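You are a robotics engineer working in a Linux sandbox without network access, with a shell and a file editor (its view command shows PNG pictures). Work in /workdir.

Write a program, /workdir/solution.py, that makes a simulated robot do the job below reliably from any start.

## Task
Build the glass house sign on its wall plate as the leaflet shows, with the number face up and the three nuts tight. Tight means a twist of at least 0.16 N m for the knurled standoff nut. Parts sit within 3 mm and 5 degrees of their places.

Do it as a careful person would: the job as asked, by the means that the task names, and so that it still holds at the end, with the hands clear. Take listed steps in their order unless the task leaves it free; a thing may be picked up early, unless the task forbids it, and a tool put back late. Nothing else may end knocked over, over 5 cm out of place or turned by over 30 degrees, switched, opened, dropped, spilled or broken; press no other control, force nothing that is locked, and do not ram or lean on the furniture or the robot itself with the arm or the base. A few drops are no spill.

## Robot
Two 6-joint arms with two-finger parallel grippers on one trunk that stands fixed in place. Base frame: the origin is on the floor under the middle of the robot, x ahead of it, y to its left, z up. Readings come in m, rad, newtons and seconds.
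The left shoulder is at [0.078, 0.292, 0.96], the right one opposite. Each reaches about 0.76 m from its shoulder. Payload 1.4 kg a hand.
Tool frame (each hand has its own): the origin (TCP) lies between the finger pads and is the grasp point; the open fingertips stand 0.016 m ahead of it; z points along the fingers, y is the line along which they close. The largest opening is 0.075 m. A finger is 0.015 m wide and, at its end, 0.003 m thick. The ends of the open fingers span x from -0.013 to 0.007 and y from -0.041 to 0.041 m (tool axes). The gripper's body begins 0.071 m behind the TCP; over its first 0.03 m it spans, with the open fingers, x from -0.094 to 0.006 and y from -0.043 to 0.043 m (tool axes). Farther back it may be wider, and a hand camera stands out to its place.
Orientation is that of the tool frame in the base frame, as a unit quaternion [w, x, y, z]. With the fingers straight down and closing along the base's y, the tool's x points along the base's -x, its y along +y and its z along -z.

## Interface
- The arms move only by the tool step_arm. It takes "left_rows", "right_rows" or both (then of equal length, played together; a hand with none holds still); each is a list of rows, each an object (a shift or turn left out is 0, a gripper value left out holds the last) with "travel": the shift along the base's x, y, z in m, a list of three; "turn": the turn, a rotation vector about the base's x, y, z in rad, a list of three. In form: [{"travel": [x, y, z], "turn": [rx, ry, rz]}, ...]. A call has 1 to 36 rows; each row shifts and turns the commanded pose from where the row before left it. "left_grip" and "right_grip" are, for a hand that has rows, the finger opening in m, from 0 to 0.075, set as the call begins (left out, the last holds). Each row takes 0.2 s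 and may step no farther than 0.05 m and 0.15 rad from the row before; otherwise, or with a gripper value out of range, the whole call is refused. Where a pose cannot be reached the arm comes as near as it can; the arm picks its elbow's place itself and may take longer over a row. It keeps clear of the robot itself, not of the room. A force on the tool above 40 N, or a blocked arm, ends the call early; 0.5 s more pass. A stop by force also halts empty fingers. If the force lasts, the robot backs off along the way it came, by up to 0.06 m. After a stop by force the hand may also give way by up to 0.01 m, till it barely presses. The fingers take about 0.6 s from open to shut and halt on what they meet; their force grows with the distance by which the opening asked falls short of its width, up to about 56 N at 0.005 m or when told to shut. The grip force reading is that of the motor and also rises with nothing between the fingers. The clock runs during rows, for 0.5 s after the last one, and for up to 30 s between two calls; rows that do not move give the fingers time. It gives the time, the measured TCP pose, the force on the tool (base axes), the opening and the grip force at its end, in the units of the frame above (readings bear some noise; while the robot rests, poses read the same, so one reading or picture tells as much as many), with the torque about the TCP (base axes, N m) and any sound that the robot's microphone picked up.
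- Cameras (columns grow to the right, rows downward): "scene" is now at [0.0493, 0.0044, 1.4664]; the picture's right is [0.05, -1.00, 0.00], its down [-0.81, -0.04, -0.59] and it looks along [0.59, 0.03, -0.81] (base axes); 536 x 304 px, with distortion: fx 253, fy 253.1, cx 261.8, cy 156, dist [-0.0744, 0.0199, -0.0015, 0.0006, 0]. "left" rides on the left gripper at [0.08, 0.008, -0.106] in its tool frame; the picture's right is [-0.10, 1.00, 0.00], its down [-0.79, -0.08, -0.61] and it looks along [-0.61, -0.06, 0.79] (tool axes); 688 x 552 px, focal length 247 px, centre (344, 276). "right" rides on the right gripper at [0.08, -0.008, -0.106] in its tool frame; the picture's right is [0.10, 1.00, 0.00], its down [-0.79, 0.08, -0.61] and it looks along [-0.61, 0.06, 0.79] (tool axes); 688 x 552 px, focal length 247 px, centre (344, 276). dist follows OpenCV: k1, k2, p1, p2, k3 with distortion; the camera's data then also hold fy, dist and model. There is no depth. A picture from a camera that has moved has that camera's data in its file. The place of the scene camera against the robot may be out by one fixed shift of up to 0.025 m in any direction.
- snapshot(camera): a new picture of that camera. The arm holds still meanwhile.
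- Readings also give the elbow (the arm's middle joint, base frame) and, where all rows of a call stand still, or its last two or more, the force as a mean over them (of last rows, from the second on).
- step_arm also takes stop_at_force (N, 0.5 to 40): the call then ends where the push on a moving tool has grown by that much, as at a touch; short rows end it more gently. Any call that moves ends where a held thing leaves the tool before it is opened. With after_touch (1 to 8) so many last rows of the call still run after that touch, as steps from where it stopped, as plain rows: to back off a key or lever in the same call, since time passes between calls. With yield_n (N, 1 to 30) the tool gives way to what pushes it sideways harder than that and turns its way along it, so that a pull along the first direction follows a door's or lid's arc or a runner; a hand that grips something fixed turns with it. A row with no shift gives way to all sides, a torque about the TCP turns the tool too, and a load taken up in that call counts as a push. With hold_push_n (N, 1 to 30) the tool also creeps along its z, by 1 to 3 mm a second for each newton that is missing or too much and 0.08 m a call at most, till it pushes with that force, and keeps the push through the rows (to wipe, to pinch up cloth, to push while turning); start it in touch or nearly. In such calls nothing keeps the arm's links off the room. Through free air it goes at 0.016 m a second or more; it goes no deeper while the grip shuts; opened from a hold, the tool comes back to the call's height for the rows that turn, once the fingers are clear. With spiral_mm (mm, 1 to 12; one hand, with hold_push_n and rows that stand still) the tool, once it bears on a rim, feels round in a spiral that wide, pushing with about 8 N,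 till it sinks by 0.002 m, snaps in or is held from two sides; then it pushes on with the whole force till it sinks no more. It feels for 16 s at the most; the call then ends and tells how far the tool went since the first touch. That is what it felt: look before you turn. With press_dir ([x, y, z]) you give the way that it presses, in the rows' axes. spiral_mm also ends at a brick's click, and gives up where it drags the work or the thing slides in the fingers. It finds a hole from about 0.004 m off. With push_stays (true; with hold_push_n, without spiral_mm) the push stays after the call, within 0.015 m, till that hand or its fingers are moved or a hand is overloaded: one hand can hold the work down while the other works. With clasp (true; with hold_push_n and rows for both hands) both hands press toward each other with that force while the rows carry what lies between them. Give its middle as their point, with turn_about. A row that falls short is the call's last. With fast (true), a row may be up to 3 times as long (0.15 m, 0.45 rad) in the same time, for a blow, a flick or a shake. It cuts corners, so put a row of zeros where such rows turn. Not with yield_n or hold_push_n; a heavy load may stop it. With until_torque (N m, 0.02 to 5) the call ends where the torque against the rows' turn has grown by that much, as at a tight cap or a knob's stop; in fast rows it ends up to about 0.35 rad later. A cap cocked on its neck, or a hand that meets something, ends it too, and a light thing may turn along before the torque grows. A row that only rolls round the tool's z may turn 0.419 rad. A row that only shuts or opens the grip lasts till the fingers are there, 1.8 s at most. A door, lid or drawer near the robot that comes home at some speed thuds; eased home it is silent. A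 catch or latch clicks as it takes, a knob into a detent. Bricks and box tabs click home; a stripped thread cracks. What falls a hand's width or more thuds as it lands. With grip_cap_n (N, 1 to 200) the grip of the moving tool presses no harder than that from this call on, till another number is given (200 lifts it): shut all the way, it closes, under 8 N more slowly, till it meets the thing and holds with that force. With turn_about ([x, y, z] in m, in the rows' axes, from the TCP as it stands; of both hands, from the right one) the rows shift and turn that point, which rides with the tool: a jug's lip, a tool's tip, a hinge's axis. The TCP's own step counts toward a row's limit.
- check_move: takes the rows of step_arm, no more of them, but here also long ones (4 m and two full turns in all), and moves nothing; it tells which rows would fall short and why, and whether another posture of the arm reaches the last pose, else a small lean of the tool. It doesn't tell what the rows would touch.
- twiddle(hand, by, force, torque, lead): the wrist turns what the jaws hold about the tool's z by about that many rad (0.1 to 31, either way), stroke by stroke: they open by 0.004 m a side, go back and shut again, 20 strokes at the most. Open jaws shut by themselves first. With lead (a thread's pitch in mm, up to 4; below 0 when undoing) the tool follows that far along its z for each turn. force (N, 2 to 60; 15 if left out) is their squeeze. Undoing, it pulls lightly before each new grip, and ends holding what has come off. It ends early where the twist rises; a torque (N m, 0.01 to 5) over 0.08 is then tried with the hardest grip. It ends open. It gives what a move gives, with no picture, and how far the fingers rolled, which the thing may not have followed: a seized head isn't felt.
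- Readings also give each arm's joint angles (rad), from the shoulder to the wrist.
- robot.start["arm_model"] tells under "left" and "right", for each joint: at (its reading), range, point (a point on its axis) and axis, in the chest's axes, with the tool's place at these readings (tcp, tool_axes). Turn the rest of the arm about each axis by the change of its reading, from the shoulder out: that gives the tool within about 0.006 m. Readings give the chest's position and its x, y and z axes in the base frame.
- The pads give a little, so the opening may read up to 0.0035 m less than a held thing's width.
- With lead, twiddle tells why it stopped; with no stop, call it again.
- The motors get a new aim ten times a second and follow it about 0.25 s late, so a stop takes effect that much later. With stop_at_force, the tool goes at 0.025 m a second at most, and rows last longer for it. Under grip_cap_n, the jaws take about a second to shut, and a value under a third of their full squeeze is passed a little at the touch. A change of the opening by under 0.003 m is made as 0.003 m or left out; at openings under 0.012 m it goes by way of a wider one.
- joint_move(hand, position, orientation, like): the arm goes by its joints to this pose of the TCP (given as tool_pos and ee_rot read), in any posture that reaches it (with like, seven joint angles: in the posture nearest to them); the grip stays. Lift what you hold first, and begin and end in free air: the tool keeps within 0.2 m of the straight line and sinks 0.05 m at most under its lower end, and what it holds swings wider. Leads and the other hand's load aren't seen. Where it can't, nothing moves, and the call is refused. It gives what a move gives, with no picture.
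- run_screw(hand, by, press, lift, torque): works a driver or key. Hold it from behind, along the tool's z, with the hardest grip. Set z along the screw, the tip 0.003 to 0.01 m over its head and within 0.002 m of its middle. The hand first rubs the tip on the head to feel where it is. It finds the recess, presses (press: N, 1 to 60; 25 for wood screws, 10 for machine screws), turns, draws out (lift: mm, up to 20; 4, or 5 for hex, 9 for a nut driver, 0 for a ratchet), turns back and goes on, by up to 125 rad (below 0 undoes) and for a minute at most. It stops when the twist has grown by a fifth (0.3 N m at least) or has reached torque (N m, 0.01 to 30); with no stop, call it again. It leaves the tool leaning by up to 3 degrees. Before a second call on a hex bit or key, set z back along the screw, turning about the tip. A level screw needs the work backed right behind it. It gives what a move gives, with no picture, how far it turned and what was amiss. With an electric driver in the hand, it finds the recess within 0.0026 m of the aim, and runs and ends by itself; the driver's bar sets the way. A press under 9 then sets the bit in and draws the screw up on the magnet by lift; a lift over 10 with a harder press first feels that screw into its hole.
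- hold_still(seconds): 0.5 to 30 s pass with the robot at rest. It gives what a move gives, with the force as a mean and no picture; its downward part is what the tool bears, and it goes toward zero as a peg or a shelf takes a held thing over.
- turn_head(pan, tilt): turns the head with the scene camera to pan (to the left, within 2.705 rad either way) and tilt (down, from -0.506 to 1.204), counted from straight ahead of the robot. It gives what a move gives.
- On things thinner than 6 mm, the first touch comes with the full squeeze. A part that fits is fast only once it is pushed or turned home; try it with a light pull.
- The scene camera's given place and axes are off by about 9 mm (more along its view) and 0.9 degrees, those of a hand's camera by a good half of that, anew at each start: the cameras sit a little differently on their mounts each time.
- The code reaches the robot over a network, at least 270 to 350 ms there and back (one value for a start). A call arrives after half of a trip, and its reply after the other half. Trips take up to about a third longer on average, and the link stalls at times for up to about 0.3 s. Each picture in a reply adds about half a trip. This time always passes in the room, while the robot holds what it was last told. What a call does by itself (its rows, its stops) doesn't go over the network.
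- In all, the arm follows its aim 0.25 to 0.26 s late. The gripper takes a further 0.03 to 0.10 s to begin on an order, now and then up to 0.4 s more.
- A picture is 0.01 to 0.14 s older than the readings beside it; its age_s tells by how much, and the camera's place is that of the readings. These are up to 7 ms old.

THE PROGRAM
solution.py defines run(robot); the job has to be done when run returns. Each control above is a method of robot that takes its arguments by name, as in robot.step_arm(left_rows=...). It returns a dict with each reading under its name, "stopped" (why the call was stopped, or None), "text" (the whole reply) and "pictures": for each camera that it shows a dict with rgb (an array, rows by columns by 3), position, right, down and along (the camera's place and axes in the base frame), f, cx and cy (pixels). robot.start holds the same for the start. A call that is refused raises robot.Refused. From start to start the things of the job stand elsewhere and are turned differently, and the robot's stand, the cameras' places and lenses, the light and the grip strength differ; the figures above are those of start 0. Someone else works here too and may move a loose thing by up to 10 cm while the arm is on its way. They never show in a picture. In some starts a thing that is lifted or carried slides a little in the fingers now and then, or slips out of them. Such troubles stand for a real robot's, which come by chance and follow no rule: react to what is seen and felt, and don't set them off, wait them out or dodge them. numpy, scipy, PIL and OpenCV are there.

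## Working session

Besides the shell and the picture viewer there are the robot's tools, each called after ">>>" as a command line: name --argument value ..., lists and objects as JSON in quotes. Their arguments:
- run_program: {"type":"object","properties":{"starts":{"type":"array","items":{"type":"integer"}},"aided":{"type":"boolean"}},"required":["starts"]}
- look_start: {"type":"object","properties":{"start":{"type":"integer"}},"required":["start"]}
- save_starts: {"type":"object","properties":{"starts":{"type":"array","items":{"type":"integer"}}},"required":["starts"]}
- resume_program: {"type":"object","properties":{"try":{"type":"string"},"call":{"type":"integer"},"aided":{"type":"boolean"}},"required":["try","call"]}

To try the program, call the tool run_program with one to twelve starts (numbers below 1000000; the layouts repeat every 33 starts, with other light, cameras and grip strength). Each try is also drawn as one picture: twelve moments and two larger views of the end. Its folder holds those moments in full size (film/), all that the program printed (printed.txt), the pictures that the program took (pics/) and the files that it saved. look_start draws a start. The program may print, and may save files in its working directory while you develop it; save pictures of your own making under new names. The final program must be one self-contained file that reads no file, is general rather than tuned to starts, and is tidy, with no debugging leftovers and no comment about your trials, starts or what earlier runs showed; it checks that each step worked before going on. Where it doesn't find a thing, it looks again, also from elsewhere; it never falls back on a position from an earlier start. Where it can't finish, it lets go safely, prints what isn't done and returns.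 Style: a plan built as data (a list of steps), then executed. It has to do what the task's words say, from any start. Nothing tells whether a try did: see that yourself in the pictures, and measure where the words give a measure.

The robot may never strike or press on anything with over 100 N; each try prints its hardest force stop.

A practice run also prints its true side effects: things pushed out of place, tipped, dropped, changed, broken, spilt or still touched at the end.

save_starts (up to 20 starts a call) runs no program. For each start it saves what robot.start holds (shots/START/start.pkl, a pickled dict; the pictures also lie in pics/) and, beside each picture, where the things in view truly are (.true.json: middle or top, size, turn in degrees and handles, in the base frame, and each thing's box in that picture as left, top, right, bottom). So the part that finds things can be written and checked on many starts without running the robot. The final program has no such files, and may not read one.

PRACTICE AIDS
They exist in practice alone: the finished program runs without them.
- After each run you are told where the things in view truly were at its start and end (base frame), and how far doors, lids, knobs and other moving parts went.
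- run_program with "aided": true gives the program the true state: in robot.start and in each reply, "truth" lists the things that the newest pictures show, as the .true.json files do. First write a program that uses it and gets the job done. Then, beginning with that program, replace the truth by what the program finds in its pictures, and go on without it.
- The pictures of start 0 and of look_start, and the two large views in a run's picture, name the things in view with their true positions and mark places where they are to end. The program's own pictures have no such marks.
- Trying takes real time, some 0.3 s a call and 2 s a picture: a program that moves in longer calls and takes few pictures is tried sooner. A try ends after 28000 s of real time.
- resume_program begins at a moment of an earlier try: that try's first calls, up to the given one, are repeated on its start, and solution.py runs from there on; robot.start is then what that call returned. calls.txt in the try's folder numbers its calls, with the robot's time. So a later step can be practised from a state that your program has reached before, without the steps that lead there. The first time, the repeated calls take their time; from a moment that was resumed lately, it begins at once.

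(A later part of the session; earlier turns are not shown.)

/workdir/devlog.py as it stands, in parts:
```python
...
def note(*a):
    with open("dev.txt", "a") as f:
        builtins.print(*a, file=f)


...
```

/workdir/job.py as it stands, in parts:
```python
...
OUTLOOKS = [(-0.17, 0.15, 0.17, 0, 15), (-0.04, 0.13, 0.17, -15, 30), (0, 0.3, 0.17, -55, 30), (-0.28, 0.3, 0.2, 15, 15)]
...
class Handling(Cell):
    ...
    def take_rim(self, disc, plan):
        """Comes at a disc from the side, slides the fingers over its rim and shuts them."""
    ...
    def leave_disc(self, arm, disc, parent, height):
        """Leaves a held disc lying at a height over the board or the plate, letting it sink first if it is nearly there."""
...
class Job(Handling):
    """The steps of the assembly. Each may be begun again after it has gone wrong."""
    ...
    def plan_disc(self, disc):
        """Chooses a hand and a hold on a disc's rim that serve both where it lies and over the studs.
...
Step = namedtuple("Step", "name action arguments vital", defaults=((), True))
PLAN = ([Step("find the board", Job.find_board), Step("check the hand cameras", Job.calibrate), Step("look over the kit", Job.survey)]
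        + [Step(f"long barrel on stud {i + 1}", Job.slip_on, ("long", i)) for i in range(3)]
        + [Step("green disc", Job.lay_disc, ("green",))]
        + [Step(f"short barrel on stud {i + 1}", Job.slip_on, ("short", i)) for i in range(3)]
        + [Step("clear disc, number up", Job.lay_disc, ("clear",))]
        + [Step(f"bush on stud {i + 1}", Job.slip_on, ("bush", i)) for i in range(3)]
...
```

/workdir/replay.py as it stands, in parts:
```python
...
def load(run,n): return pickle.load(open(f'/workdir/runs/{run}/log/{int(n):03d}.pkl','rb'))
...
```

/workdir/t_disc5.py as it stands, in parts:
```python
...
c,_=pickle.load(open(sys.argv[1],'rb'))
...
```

```bash
cd /workdir; ls runs/028_start102 runs/028_start102/film; tail -75 runs/028_start102/calls.txt | awk '{printf "%s:%s:%s  ", $1,$2,substr($4,1,4)}'; echo; ls runs/028_start102/pics/*.png | tail -45 | xargs -n1 basename | tr '\n' ' '
```

```text
runs/028_start102:
calls.txt
film
film.png
pics
printed.txt
solution.py

runs/028_start102/film:
00_0s.png
01_27s.png
02_45s.png
03_71s.png
04_95s.png
05_123s.png
06_152s.png
07_198s.png
08_250s.png
09_316s.png
10_407s.png
11_486s.png
190:312.0:step  191:315.9:step  192:316.3:snap  193:316.8:snap  194:318.9:step  195:319.3:snap  196:319.8:snap  197:322.0:step  198:322.4:snap  199:322.9:snap  200:325.3:step  201:325.7:snap  202:326.2:snap  203:328.7:step  204:331.0:step  205:331.3:snap  206:331.8:snap  207:366.8:step  208:367.1:snap  209:369.3:step  210:369.6:snap  211:371.2:step  212:372.4:step  213:373.9:step  214:375.1:step  215:376.4:step  216:377.4:step  217:379.5:step  218:379.9:snap  219:384.0:step  220:385.4:step  221:386.7:step  222:387.9:step  223:390.0:step  224:391.6:step  225:392.7:step  226:394.0:step  227:397.0:step  228:401.6:step  229:402.0:snap  230:402.5:snap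  231:406.9:step  232:407.3:snap  233:407.8:snap  234:413.0:step  235:413.3:snap  236:413.8:snap  237:419.8:step  238:420.1:snap  239:420.7:snap  240:428.1:step  241:428.5:snap  242:429.0:snap  243:432.5:step  244:432.8:snap  245:433.4:snap  246:438.5:step  247:438.8:snap  248:439.3:snap  249:445.0:step  250:445.3:snap  251:445.8:snap  252:454.7:step  253:455.0:snap  254:455.5:snap  255:459.8:step  256:460.1:snap  257:460.6:snap  258:466.1:step  259:466.5:snap  260:467.0:snap  261:473.5:step  262:473.9:snap  263:474.6:snap  264:485.6:step  
204_right.png 205_left.png 208_right.png 209_left.png 212_right.png 213_left.png 217_right.png 219_right.png 225_right.png 226_left.png 228_right.png 229_left.png 231_right.png 232_left.png 234_right.png 235_left.png 238_right.png 239_left.png 242_right.png 244_right.png 252_right.png 264_left.png 265_right.png 267_left.png 269_right.png 271_left.png 272_right.png 274_left.png 275_right.png 277_left.png 278_right.png 281_left.png 282_right.png 284_left.png 285_right.png 287_left.png 288_right.png 291_left.png 292_right.png 294_left.png 295_right.png 297_left.png 298_right.png 300_left.png 301_right.png 
```

View /workdir/runs/028_start102/film.png

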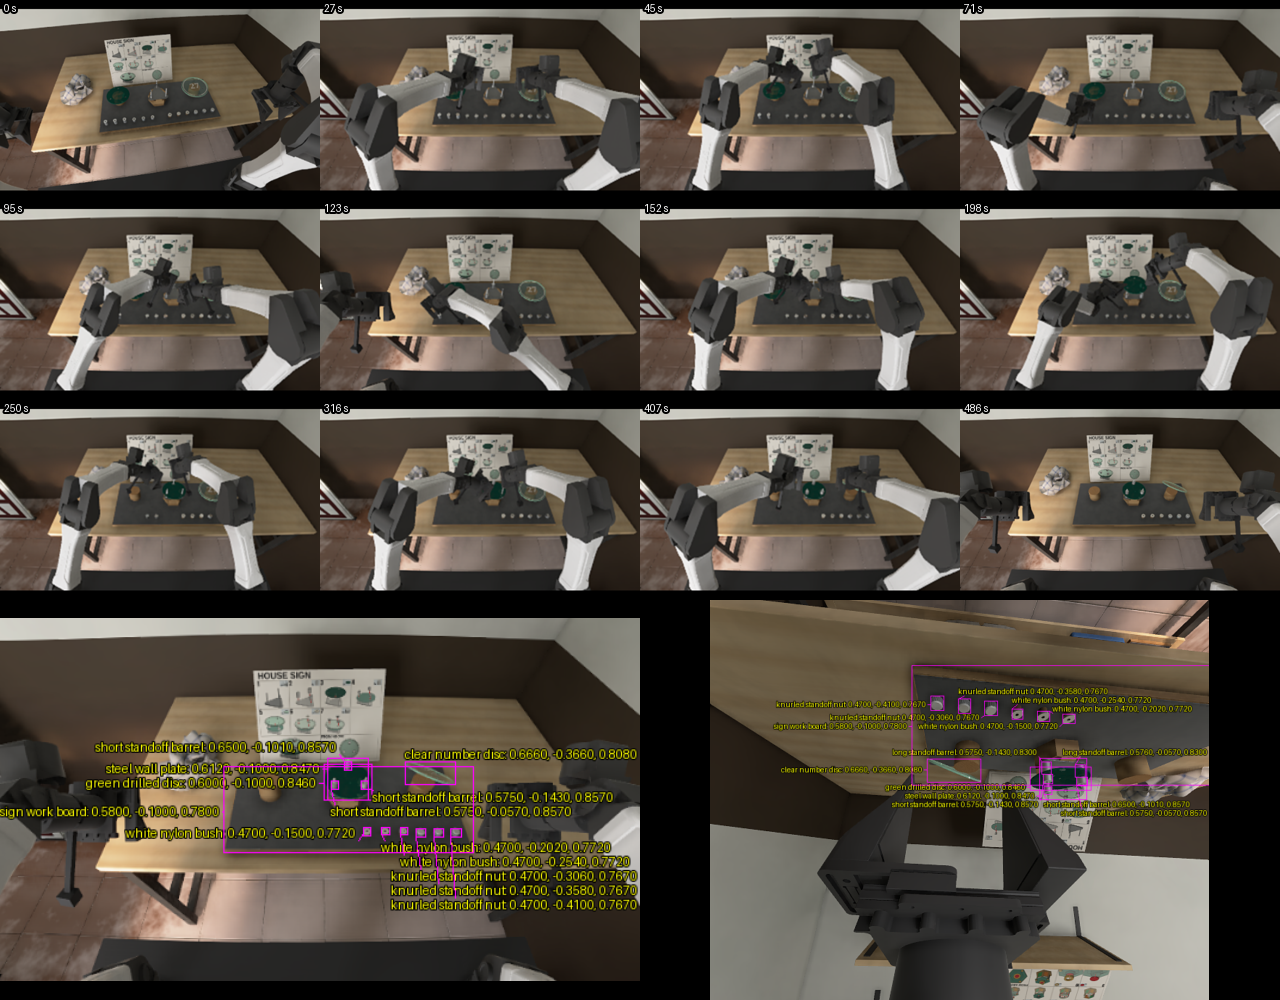

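```bash
cd /workdir; export OMP_NUM_THREADS=1; cat show.py; python - <<'E'
import cv2, numpy as np, json
ims=[]
for n in ('242_right','244_right','252_right','265_right'):
    im=cv2.imread(f'runs/028_start102/pics/{n}.png')[::-1,::-1].copy(); cv2.putText(im,n,(5,20),0,0.6,(0,0,255),2); ims.append(im)
    j=json.load(open(f'runs/028_start102/pics/{n}.json')); print(n,{k:j[k] for k in ('position','along','right') if k in j})
cv2.imwrite('tmp/a.png',np.vstack([np.hstack(ims[:2]),np.hstack(ims[2:])]))
E
```

```text
import pickle,cv2,numpy as np,sys
def pics(run):
    import glob
    return [e for e in pickle.load(open(glob.glob(f'/workdir/runs/{run}*/log.pkl')[0],'rb')) if e['kind']=='pic']
def sheet(ims,cols,out='/workdir/tmp/a.png',scale=1):
    H=max(i.shape[0] for i in ims);W=max(i.shape[1] for i in ims)
    ims=[np.pad(i,((0,H-i.shape[0]),(0,W-i.shape[1]),(0,0))) for i in ims]
    ims+=[np.zeros_like(ims[0])]*(-len(ims)%cols)
    S=np.vstack([np.hstack(ims[i:i+cols]) for i in range(0,len(ims),cols)])
    if scale!=1: S=cv2.resize(S,None,fx=scale,fy=scale,interpolation=cv2.INTER_AREA if scale<1 else cv2.INTER_CUBIC)
    cv2.imwrite(out,S)
def img(e,flip=True,label=True):
    im=e['pic']['rgb'][:,:,::-1]
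    if flip and e['cam']!='scene': im=im[::-1,::-1]
    im=np.ascontiguousarray(im)
    if label: cv2.putText(im,e['cam']+' '+str(e['tag']),(5,20),0,0.6,(0,0,255),2)
    return im
if __name__=='__main__':
    P=pics(sys.argv[1]); sel=sys.argv[4:]
    P=[e for e in P if not sel or any(str(e['tag']).startswith(s) for s in sel)]
    sheet([img(e) for e in P],int(sys.argv[2]),scale=float(sys.argv[3]))
242_right {'position': [0.5022, -0.4869, 0.8504], 'along': [0.9615, 0.2452, 0.1241], 'right': [-0.1555, 0.1134, 0.9813]}
244_right {'position': [0.4931, -0.4906, 0.8066], 'along': [0.9629, 0.2538, 0.0922], 'right': [-0.1185, 0.0903, 0.9888]}
252_right {'position': [0.4582, -0.4559, 0.8185], 'along': [0.9629, 0.2338, 0.1345], 'right': [-0.1671, 0.1259, 0.9779]}
265_right {'position': [0.2798, -0.3245, 1.0073], 'along': [0.8985, 0.3534, -0.2605], 'right': [-0.377, 0.9251, -0.0454]}
```

View /workdir/tmp/a.png

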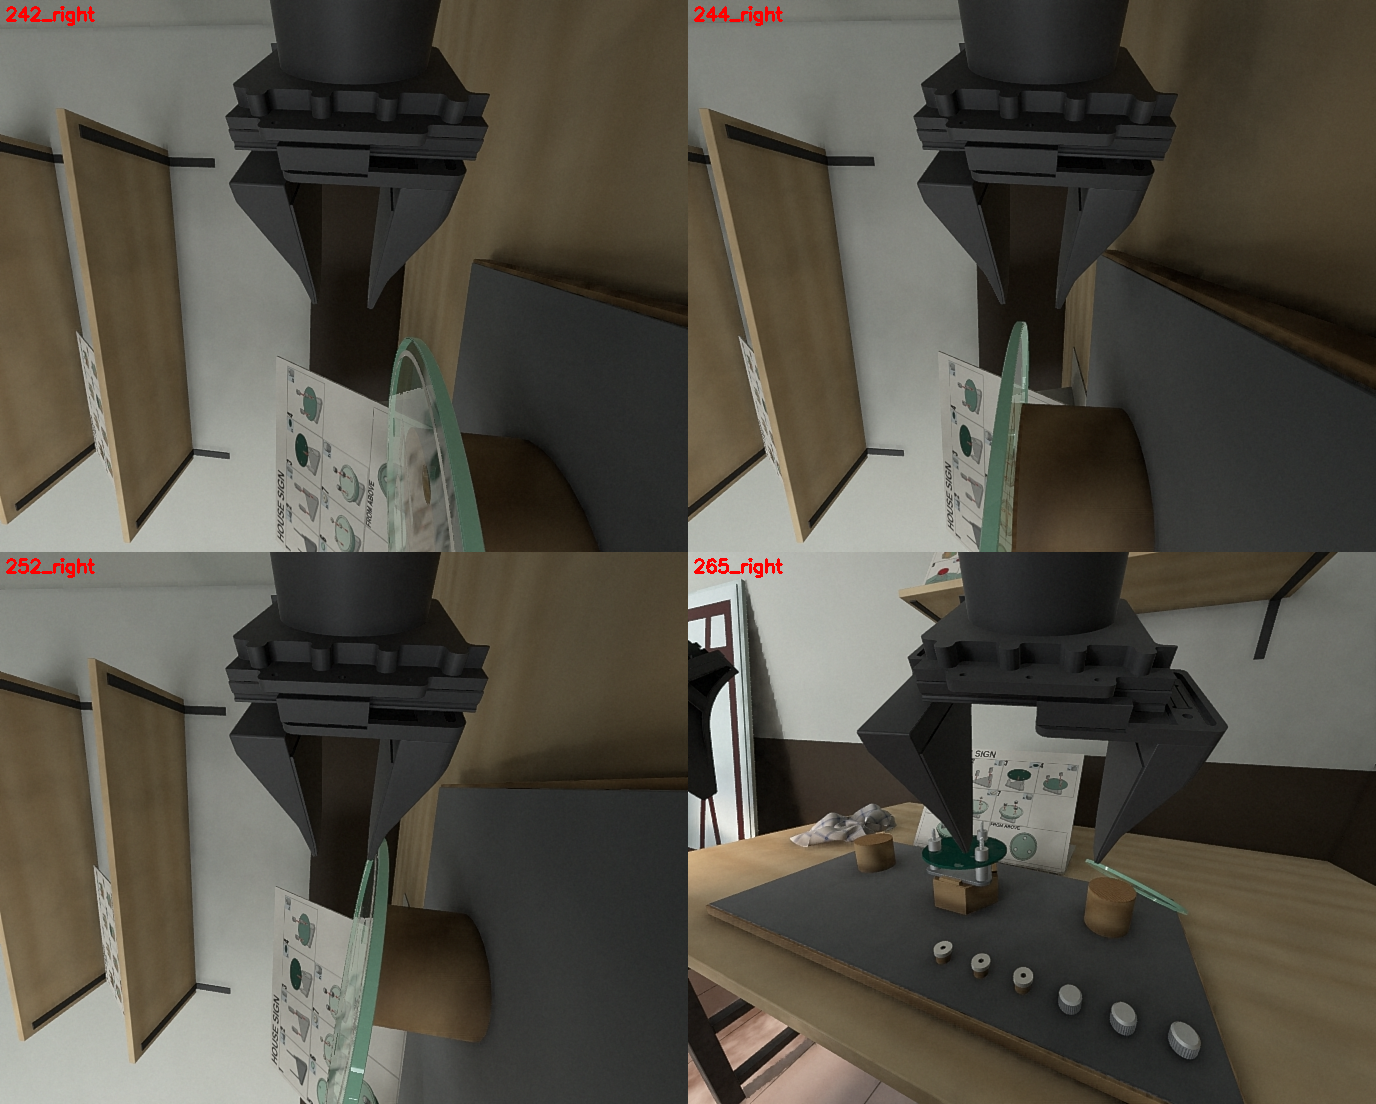

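```bash
cd /workdir; export OMP_NUM_THREADS=1; cat m0.py | head -40; cat runs/028_start102/pics/244_right.json; grep -hE "look#.* disc (hover|near|at) " runs/024_*/dev.txt | cut -c1-150 | head -90
```

```text
from vis import *
from show import *
def mount(h):
    s=1 if h=='left' else -1
    al=unit(np.array([-0.609,-0.060*s,0.791])); ri=unit(np.array([-0.098*s,0.995,0.])); ri=unit(ri-al*(ri@al))
    return Pose([0.0797,0.008*s,-0.106],np.c_[ri,np.cross(al,ri),al])
def box(lo,hi): return np.array([[x,y,z] for x in (lo[0],hi[0]) for y in (lo[1],hi[1]) for z in (lo[2],hi[2])])
def gripper(op,m=0.004):
    out=[Lump(box((-0.1,-0.05,-0.2),(0.012,0.05,-0.066)))]
    for s in (-1,1):
        pts=np.array([[0.007,0,0.018],[-0.013,0,0.018],[0.007,0.004,0.018],[-0.013,0.004,0.018],[0.01,0,-0.072],[0.01,0.034,-0.066],[-0.094,0,-0.072],[-0.094,0.03,-0.072]])
        pts[:,1]=s*(pts[:,1]+op/2)
        out.append(Lump((pts[:,None]+box([-m]*3,[m]*3)).reshape(-1,3)))
    return out
def draw(v,scale=1,flip=True,crop=None):
    im=np.ascontiguousarray((v.picture.img[:,:,::-1]*255).astype('uint8'))
    if scale!=1: im=cv2.resize(im,None,fx=scale,fy=scale,interpolation=cv2.INTER_CUBIC)
    uv=v.pixels(v.placed(v.edges.points)); r=v.misfit()
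    for p,w,e in zip(uv,v.weight,r):
        c=(0,255,0) if w>0.2 and abs(e)<0.6 else (0,255,255) if w>0.2 and abs(e)<1.2 else (0,0,255)
        x,y=np.round((p+0.5)*scale-0.5).astype(int)
        if 0<=y<im.shape[0] and 0<=x<im.shape[1]: im[y:y+1+(scale>1),x:x+1+(scale>1)]=c
    if crop is not None:
        c=np.round(v.pixels(np.array(crop[0]))*scale).astype(int); k=int(crop[1]*scale)
        im=np.pad(im,((k,k),(k,k),(0,0))); c=np.clip(c,0,[im.shape[1]-2*k,im.shape[0]-2*k]); im=im[c[1]:c[1]+2*k,c[0]:c[0]+2*k]
    return np.ascontiguousarray(im[::-1,::-1] if flip else im)
if __name__=='__main__':
    board=Body('board',Pose([0.6,0,0.76]))
    B=[]
    def add(name,p,shapes): b=Body(name,Pose(p),board,shapes); B.append(b); return b
    add('matfar',[0.14,0,0],[Marks(line([0,-.35,0],[0,.35,0],X,MAT))])
    add('matnear',[-0.18,0,-0.001],[Marks(line([0,-.35,0],[0,.35,0],-X,MAT))])
    for s in (-1,1):
        add('matside',[0,s*.35,0],[Marks(line([-.18,0,0],[.14,0,0],s*Y,MAT))])
        add('post',[0.02,s*.235,0],[Cylinder(0.025,0,0.06,WOOD,top=False)])
    add('green',[0.02,.235,0.06],[Cylinder(0.0675,0,0.005,GREEN)])
    add('clear',[0.02,-.235,0.06],[Cylinder(0.0825,0,0.005,MINT)])
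    hexa=[(0.055*np.cos(a),0.055*np.sin(a)) for a in np.radians(np.arange(6)*60+30)]
    add('nest',[0,0,0],[Block(hexa,0,0.05,WOOD,top=False)])
    tri=[(0.048*np.cos(a),0.048*np.sin(a)) for a in np.radians([0,120,240])]
{"position": [0.4931, -0.4906, 0.8066], "right": [-0.1185, 0.0903, 0.9888], "down": [0.2427, -0.963, 0.1171], "along": [0.9629, 0.2538, 0.0922], "f": 246.7, "cx": 344.0, "cy": 276.0, "age_s": 0.025}look#29 disc hover | green [0.1 -0.0 -0.0 ; -0.0 -0.0 -0.1] 0.43 | left [1.0 -2.3 0.6 ; -0.0 0.0 -0.0] 0.55
look#30 disc near | green [-0.0 -0.1 -0.0 ; -0.0 0.0 -0.0] 0.99 | left [-1.5 0.8 1.6 ; -0.2 0.2 -0.4] 0.90
look#31 disc at | left [0.0 -0.9 0.2 ; -0.3 0.2 -0.3] 0.76
look#34 disc hover | green [0.1 -5.2 -0.0 ; -0.0 0.0 -0.0] 1.00 | left [-1.1 -3.2 1.7 ; -0.6 -0.2 -0.1] 0.89
look#35 disc near | green [0.0 -0.0 0.0 ; 0.0 -0.0 -0.0] 1.00 | left [-0.1 -1.8 0.1 ; 0.1 -0.1 -0.1] 0.82
look#36 disc at | left [0.2 0.0 -0.6 ; 0.1 -0.0 -0.0] 0.86
look#63 disc hover | clear [1.3 4.3 0.0 ; -0.1 -0.1 -0.1] 0.51 | right [2.1 0.6 3.8 ; 0.0 -0.2 -0.1] 0.60
look#64 disc near | clear [-0.0 -0.0 -0.0 ; -0.0 0.0 -0.0] 0.17 | right [-0.1 1.4 0.1 ; 0.1 0.1 0.1] 0.53
look#65 disc at | right [0.4 1.3 -1.3 ; 0.1 0.2 0.1] 0.55
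look#28 disc hover | green [0.1 -0.2 0.0 ; 0.0 0.0 -0.1] 0.98 | left [0.5 2.1 3.3 ; -0.2 0.3 0.3] 0.98
look#29 disc near | green [-0.0 0.1 0.0 ; 0.0 -0.0 0.0] 1.00 | left [1.2 -1.3 0.5 ; 0.0 -0.1 0.1] 0.88
look#30 disc at | left [-0.1 -1.8 -0.2 ; -0.1 0.2 -0.3] 0.85
look#33 disc hover | green [0.2 0.0 0.0 ; -0.0 0.0 0.0] 0.93 | right [0.9 0.5 -1.2 ; -0.4 -0.3 0.4] 0.80
look#34 disc near | green [0.0 -0.0 0.0 ; -0.0 0.0 -0.0] 0.99 | right [2.8 -0.8 -0.1 ; -0.0 0.0 0.2] 0.88
look#35 disc at | right [0.6 -0.3 -1.8 ; -0.2 0.0 0.1] 0.84
look#84 disc hover | clear [-0.2 0.4 0.0 ; -0.0 0.0 -0.1] 0.62 | right [4.1 4.8 3.8 ; -0.0 -0.3 -0.1] 0.64
look#85 disc near | clear [0.0 0.0 -0.0 ; 0.0 -0.0 -0.0] 0.40 | right [-0.3 0.4 0.6 ; 0.1 0.3 0.1] 0.56
look#86 disc at | right [-0.4 -0.1 -1.3 ; 0.4 0.7 0.2] 0.51
look#21 disc hover | green [0.0 0.1 -0.0 ; 0.0 -0.0 -0.0] 1.00 | left [0.7 -1.7 3.1 ; -0.2 0.1 -0.1] 0.90
look#22 disc near | green [0.0 -0.0 -0.0 ; 0.0 -0.0 -0.0] 0.97 | left [0.9 -2.1 0.1 ; 0.0 -0.0 0.1] 0.83
look#23 disc at | left [-0.9 1.0 -0.9 ; -0.1 0.3 -0.1] 0.87
look#52 disc hover | clear [0.2 0.0 0.0 ; -0.0 0.0 0.0] 0.24 | right [1.1 -0.6 4.9 ; 0.4 0.2 0.1] 0.54
look#53 disc near | clear [-0.0 0.0 0.0 ; -0.0 -0.0 -0.0] 0.20 | right [0.3 -0.6 -0.3 ; 0.1 -0.0 -0.0] 0.57
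look#54 disc at | right [0.3 1.6 -0.9 ; 0.2 0.2 0.2] 0.62
look#23 disc hover | green [-0.0 -0.1 0.0 ; 0.0 0.0 -0.0] 1.00 | left [1.6 -1.8 1.3 ; -0.2 -0.1 -0.0] 0.80
look#24 disc near | green [0.1 0.0 -0.0 ; 0.0 -0.0 -0.0] 0.99 | left [-0.7 -0.6 0.7 ; 0.0 -0.1 -0.0] 0.84
look#25 disc at | left [-0.9 -1.5 -0.9 ; -0.0 0.2 -0.2] 0.83
look#58 disc hover | clear [0.2 0.1 0.0 ; -0.0 0.0 0.0] 0.36 | right [2.5 2.7 2.8 ; 0.3 -0.2 0.3] 0.68
look#59 disc near | clear [-0.0 -0.0 0.0 ; -0.0 0.0 -0.0] 0.32 | right [1.0 0.5 0.0 ; 0.1 0.0 0.1] 0.68
look#60 disc at | right [-0.9 -1.1 -0.9 ; 0.1 -0.1 0.1] 0.71
look#22 disc hover | green [0.0 -0.0 0.0 ; 0.0 0.0 -0.0] -1.00 | right [-1.0 0.4 -5.3 ; -0.8 0.0 0.7] 0.96
look#24 disc hover | green [0.3 0.2 0.0 ; 0.0 0.0 -0.0] 1.00 | right [0.1 0.1 -0.0 ; -0.0 -0.1 0.1] 0.97
look#25 disc near | green [0.0 0.1 0.0 ; 0.0 0.0 -0.0] 0.85 | right [-0.8 0.4 -1.2 ; -0.1 -0.1 0.1] 0.88
look#26 disc at | right [4.6 -3.7 2.3 ; 0.2 -0.2 -0.5] 0.96
look#29 disc hover | green [0.1 -0.0 0.0 ; -0.0 0.0 0.0] 0.92 | right [0.4 -0.3 0.3 ; -0.2 -0.1 1.1] 0.80
look#30 disc near | green [0.1 -0.1 0.0 ; -0.0 0.0 -0.0] 1.00 | right [1.1 -0.4 0.2 ; 0.1 -0.1 -0.1] 0.85
look#31 disc at | right [1.8 -1.1 -0.5 ; 0.0 0.0 -0.2] 0.84
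look#63 disc hover | clear [-0.1 0.3 0.0 ; 0.0 -0.0 -0.0] 0.38 | right [5.3 5.7 4.4 ; -0.1 -0.5 -0.2] 0.51
look#64 disc near | clear [-0.0 -0.0 0.0 ; -0.0 0.0 -0.0] 0.01 | right [0.1 2.1 -1.0 ; -0.0 -0.0 0.1] 0.41
look#65 disc at | right [1.7 0.5 1.3 ; 0.6 0.7 0.2] 0.65
look#25 disc hover | green [-0.1 0.0 -0.0 ; 0.0 -0.0 0.0] 1.00 | left [1.4 -1.5 3.1 ; -0.1 -0.1 -0.1] 0.85
look#26 disc near | green [-0.0 -0.0 0.0 ; 0.0 -0.0 0.0] 0.99 | left [0.4 -0.3 0.0 ; -0.0 0.0 -0.0] 0.81
look#27 disc at | left [-0.2 0.1 0.5 ; 0.0 -0.0 -0.1] 0.82
look#59 disc hover | clear [0.1 0.3 0.0 ; -0.0 0.0 0.0] 0.66 | right [3.3 1.4 4.9 ; 0.7 -0.0 0.4] 0.74
look#60 disc near | clear [-0.0 0.0 -0.0 ; 0.0 0.0 0.0] 0.50 | right [1.6 1.5 0.3 ; 0.1 -0.0 0.2] 0.64
look#61 disc at | right [-0.7 -0.4 -0.5 ; 0.0 0.1 0.1] 0.73
look#24 disc hover | green [-0.0 -0.0 -0.0 ; -0.0 -0.0 -0.0] -1.00 | right [-2.3 0.3 -8.8 ; -1.2 0.2 0.5] 0.89
look#26 disc hover | green [1.1 -0.0 0.0 ; 0.0 0.0 -0.0] 1.00 | right [-0.6 2.6 0.6 ; -0.3 -0.1 0.8] 0.89
look#27 disc near | green [-0.4 0.1 0.0 ; 0.0 0.0 0.0] 1.00 | right [0.9 -0.4 0.5 ; 0.1 -0.1 0.1] 0.84
look#28 disc at | right [2.0 -1.9 0.6 ; 0.0 -0.1 -0.2] 0.95
look#31 disc hover | green [0.3 0.0 0.0 ; 0.0 0.0 0.0] 0.89 | right [-0.9 0.3 -1.8 ; -0.3 -0.1 1.0] 0.92
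look#32 disc near | green [0.1 0.0 0.0 ; 0.0 0.0 -0.0] 1.00 | right [1.6 -0.8 -0.6 ; -0.0 0.0 0.1] 1.00
look#33 disc at | right [1.3 -0.8 0.3 ; 0.0 0.0 -0.1] 0.84
look#61 disc hover | clear [0.1 0.3 0.0 ; -0.0 0.0 0.0] 0.78 | right [5.9 3.3 8.3 ; 0.6 0.3 0.2] 0.80
look#62 disc near | clear [-0.0 -0.0 0.0 ; -0.0 -0.0 -0.0] 0.05 | right [-0.3 2.5 -0.9 ; 0.0 0.1 0.3] 0.29
look#63 disc at | right [1.8 1.6 -0.9 ; 0.2 0.2 -0.1] 0.52
look#22 disc hover | green [0.1 -0.1 0.0 ; -0.0 0.0 -0.0] 1.00 | left [-0.7 0.1 3.6 ; -0.1 -0.0 0.0] 0.92
look#23 disc near | green [-0.0 0.1 0.0 ; 0.0 -0.0 0.0] 0.98 | left [0.2 -0.3 -0.9 ; -0.0 0.2 -0.1] 0.93
look#24 disc at | left [0.2 -1.7 -0.3 ; -0.0 -0.1 0.0] 0.84
look#53 disc hover | clear [0.1 0.1 0.0 ; -0.0 0.0 0.0] 0.45 | right [3.5 2.9 2.9 ; 0.0 -0.1 0.0] 0.60
look#54 disc near | clear [-0.0 0.1 0.0 ; -0.0 0.0 -0.0] 0.45 | right [1.7 2.5 0.7 ; 0.2 0.2 0.1] 0.57
look#55 disc at | right [0.2 0.5 -1.2 ; 0.3 0.3 -0.1] 0.46
look#24 disc hover | green [0.0 0.0 0.0 ; 0.0 0.0 0.0] -1.00 | right [-2.6 1.1 -6.4 ; -0.9 -0.0 1.1] 0.91
look#26 disc hover | green [0.1 0.3 -0.0 ; -0.0 0.0 0.0] 1.00 | right [0.3 -0.5 -0.2 ; -0.0 -0.1 0.1] 0.95
look#27 disc near | green [-0.1 0.1 0.0 ; -0.0 0.0 0.0] 0.84 | right [0.9 -0.7 -0.1 ; 0.5 -0.1 0.1] 0.89
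look#28 disc at | right [2.3 -2.2 -0.2 ; -0.1 -0.2 -0.2] 0.89
look#31 disc hover | green [0.0 -0.2 -0.0 ; 0.0 0.0 -0.0] 1.00 | right [0.6 -0.5 -1.0 ; -0.0 -0.4 0.6] 0.81
look#32 disc near | green [0.0 -0.1 -0.0 ; 0.0 0.0 -0.0] 0.98 | right [2.1 -1.0 1.3 ; 0.0 -0.2 -0.2] 0.87
look#33 disc at | right [0.5 -0.3 -0.1 ; -0.1 -0.1 -0.0] 0.84
look#63 disc hover | clear [-0.8 2.7 0.0 ; -0.1 -0.0 0.2] 0.77 | right [3.4 6.3 6.8 ; 0.2 -0.0 0.3] 0.78
look#64 disc near | clear [-0.1 -0.1 0.0 ; -0.0 -0.0 0.0] 0.32 | right [0.2 1.3 0.0 ; 0.0 0.0 0.1] 0.46
look#65 disc at | right [1.5 0.7 -1.0 ; 0.3 0.5 -0.3] 0.44
look#22 disc hover | green [-0.1 -0.2 -0.0 ; -0.0 -0.0 0.0] 0.99 | left [0.9 -0.1 3.1 ; -0.5 -0.2 0.2] 0.91
look#23 disc near | green [-0.1 -0.0 0.0 ; 0.0 -0.0 0.0] 0.99 | left [0.1 -1.7 0.7 ; 0.0 0.0 -0.3] 0.84
look#24 disc at | left [-0.1 -0.5 -0.1 ; 0.1 -0.0 -0.0] 0.83
look#53 disc hover | clear [-0.1 0.2 0.0 ; -0.0 0.0 -0.0] 0.67 | right [2.8 -0.2 3.5 ; 0.4 0.0 -0.1] 0.73
look#54 disc near | clear [-0.0 -0.1 0.0 ; -0.0 -0.0 -0.0] 0.51 | right [1.6 0.9 0.1 ; 0.1 0.1 0.3] 0.72
look#55 disc at | right [0.2 1.9 -0.2 ; 0.0 0.0 0.3] 0.74
look#23 disc hover | green [0.1 0.2 -0.0 ; -0.0 0.0 -0.2] 0.91 | left [-1.2 3.1 -1.8 ; -0.3 0.5 0.8] 0.94
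look#24 disc near | green [-0.0 -0.1 -0.0 ; 0.0 0.0 0.0] 0.97 | left [0.8 -0.9 -0.1 ; 0.0 -0.1 -0.0] 0.83
look#25 disc at | left [0.5 -2.3 -0.9 ; -0.2 0.2 -0.1] 0.85
look#52 disc hover | clear [0.1 0.2 0.0 ; -0.0 -0.0 0.0] 0.45 | right [1.9 -0.5 2.6 ; -0.0 -0.4 -0.1] 0.64
look#53 disc near | clear [-0.0 -0.0 0.0 ; -0.0 -0.0 -0.0] 0.32 | right [0.0 1.9 -0.2 ; 0.1 0.3 0.1] 0.54
look#54 disc at | right [-0.1 0.3 -1.1 ; 0.0 0.3 0.1] 0.61
look#22 disc hover | green [0.2 -0.2 0.0 ; 0.0 0.0 -0.2] 0.98 | left [-1.0 1.5 2.0 ; -0.2 0.3 0.2] 0.83
look#23 disc near | green [-0.0 0.0 0.0 ; 0.0 0.0 -0.0] 1.00 | left [0.7 -0.3 1.2 ; -0.0 -0.1 0.1] 0.86
look#24 disc at | left [-0.2 -1.0 -0.0 ; -0.0 0.0 -0.2] 0.86
look#27 disc hover | green [0.1 -0.0 0.0 ; 0.0 0.0 -0.1] 0.98 | left [-0.4 1.0 0.3 ; -0.1 0.0 0.3] 0.79
look#28 disc near | green [-0.0 0.1 0.0 ; 0.0 0.0 -0.0] 0.99 | left [0.1 -0.0 0.1 ; -0.1 -0.1 0.0] 0.87
look#29 disc at | left [0.1 0.1 -0.3 ; -0.0 0.0 0.1] 0.85
```

```bash
cd /workdir; cp solution.py old/v9/solution_028.py; cat > solution.py <<'E'
import os, sys, traceback
os.environ["OMP_NUM_THREADS"] = "1"
sys.path.insert(0, "/workdir")
import job
from job import *

def try_rim(c, kind):
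    disc = c.disc(kind)
    plan = c.plan_disc(disc)
    c.take_rim(disc, plan)
    c.leave_disc(plan.arm, disc, c.board, disc.home.p[2])

def run(robot):
    try:
        T = [t["centre"] for t in robot.start["truth"] if "green" in t["name"]]
        if T and abs(T[0][1] - 0.135) < 0.01:
            del job.PLAN[10:]
        else:
            del job.PLAN[3:]
            job.PLAN += [Step("look", Job.look_out, OUTLOOKS[1]), Step("look", Job.look_out, OUTLOOKS[2])]
        job.PLAN.append(Step("rim", try_rim, ("clear",)))
        job.run(Spy(robot))
    except Exception:
        note(traceback.format_exc())
E
```

```text
(no output)
```

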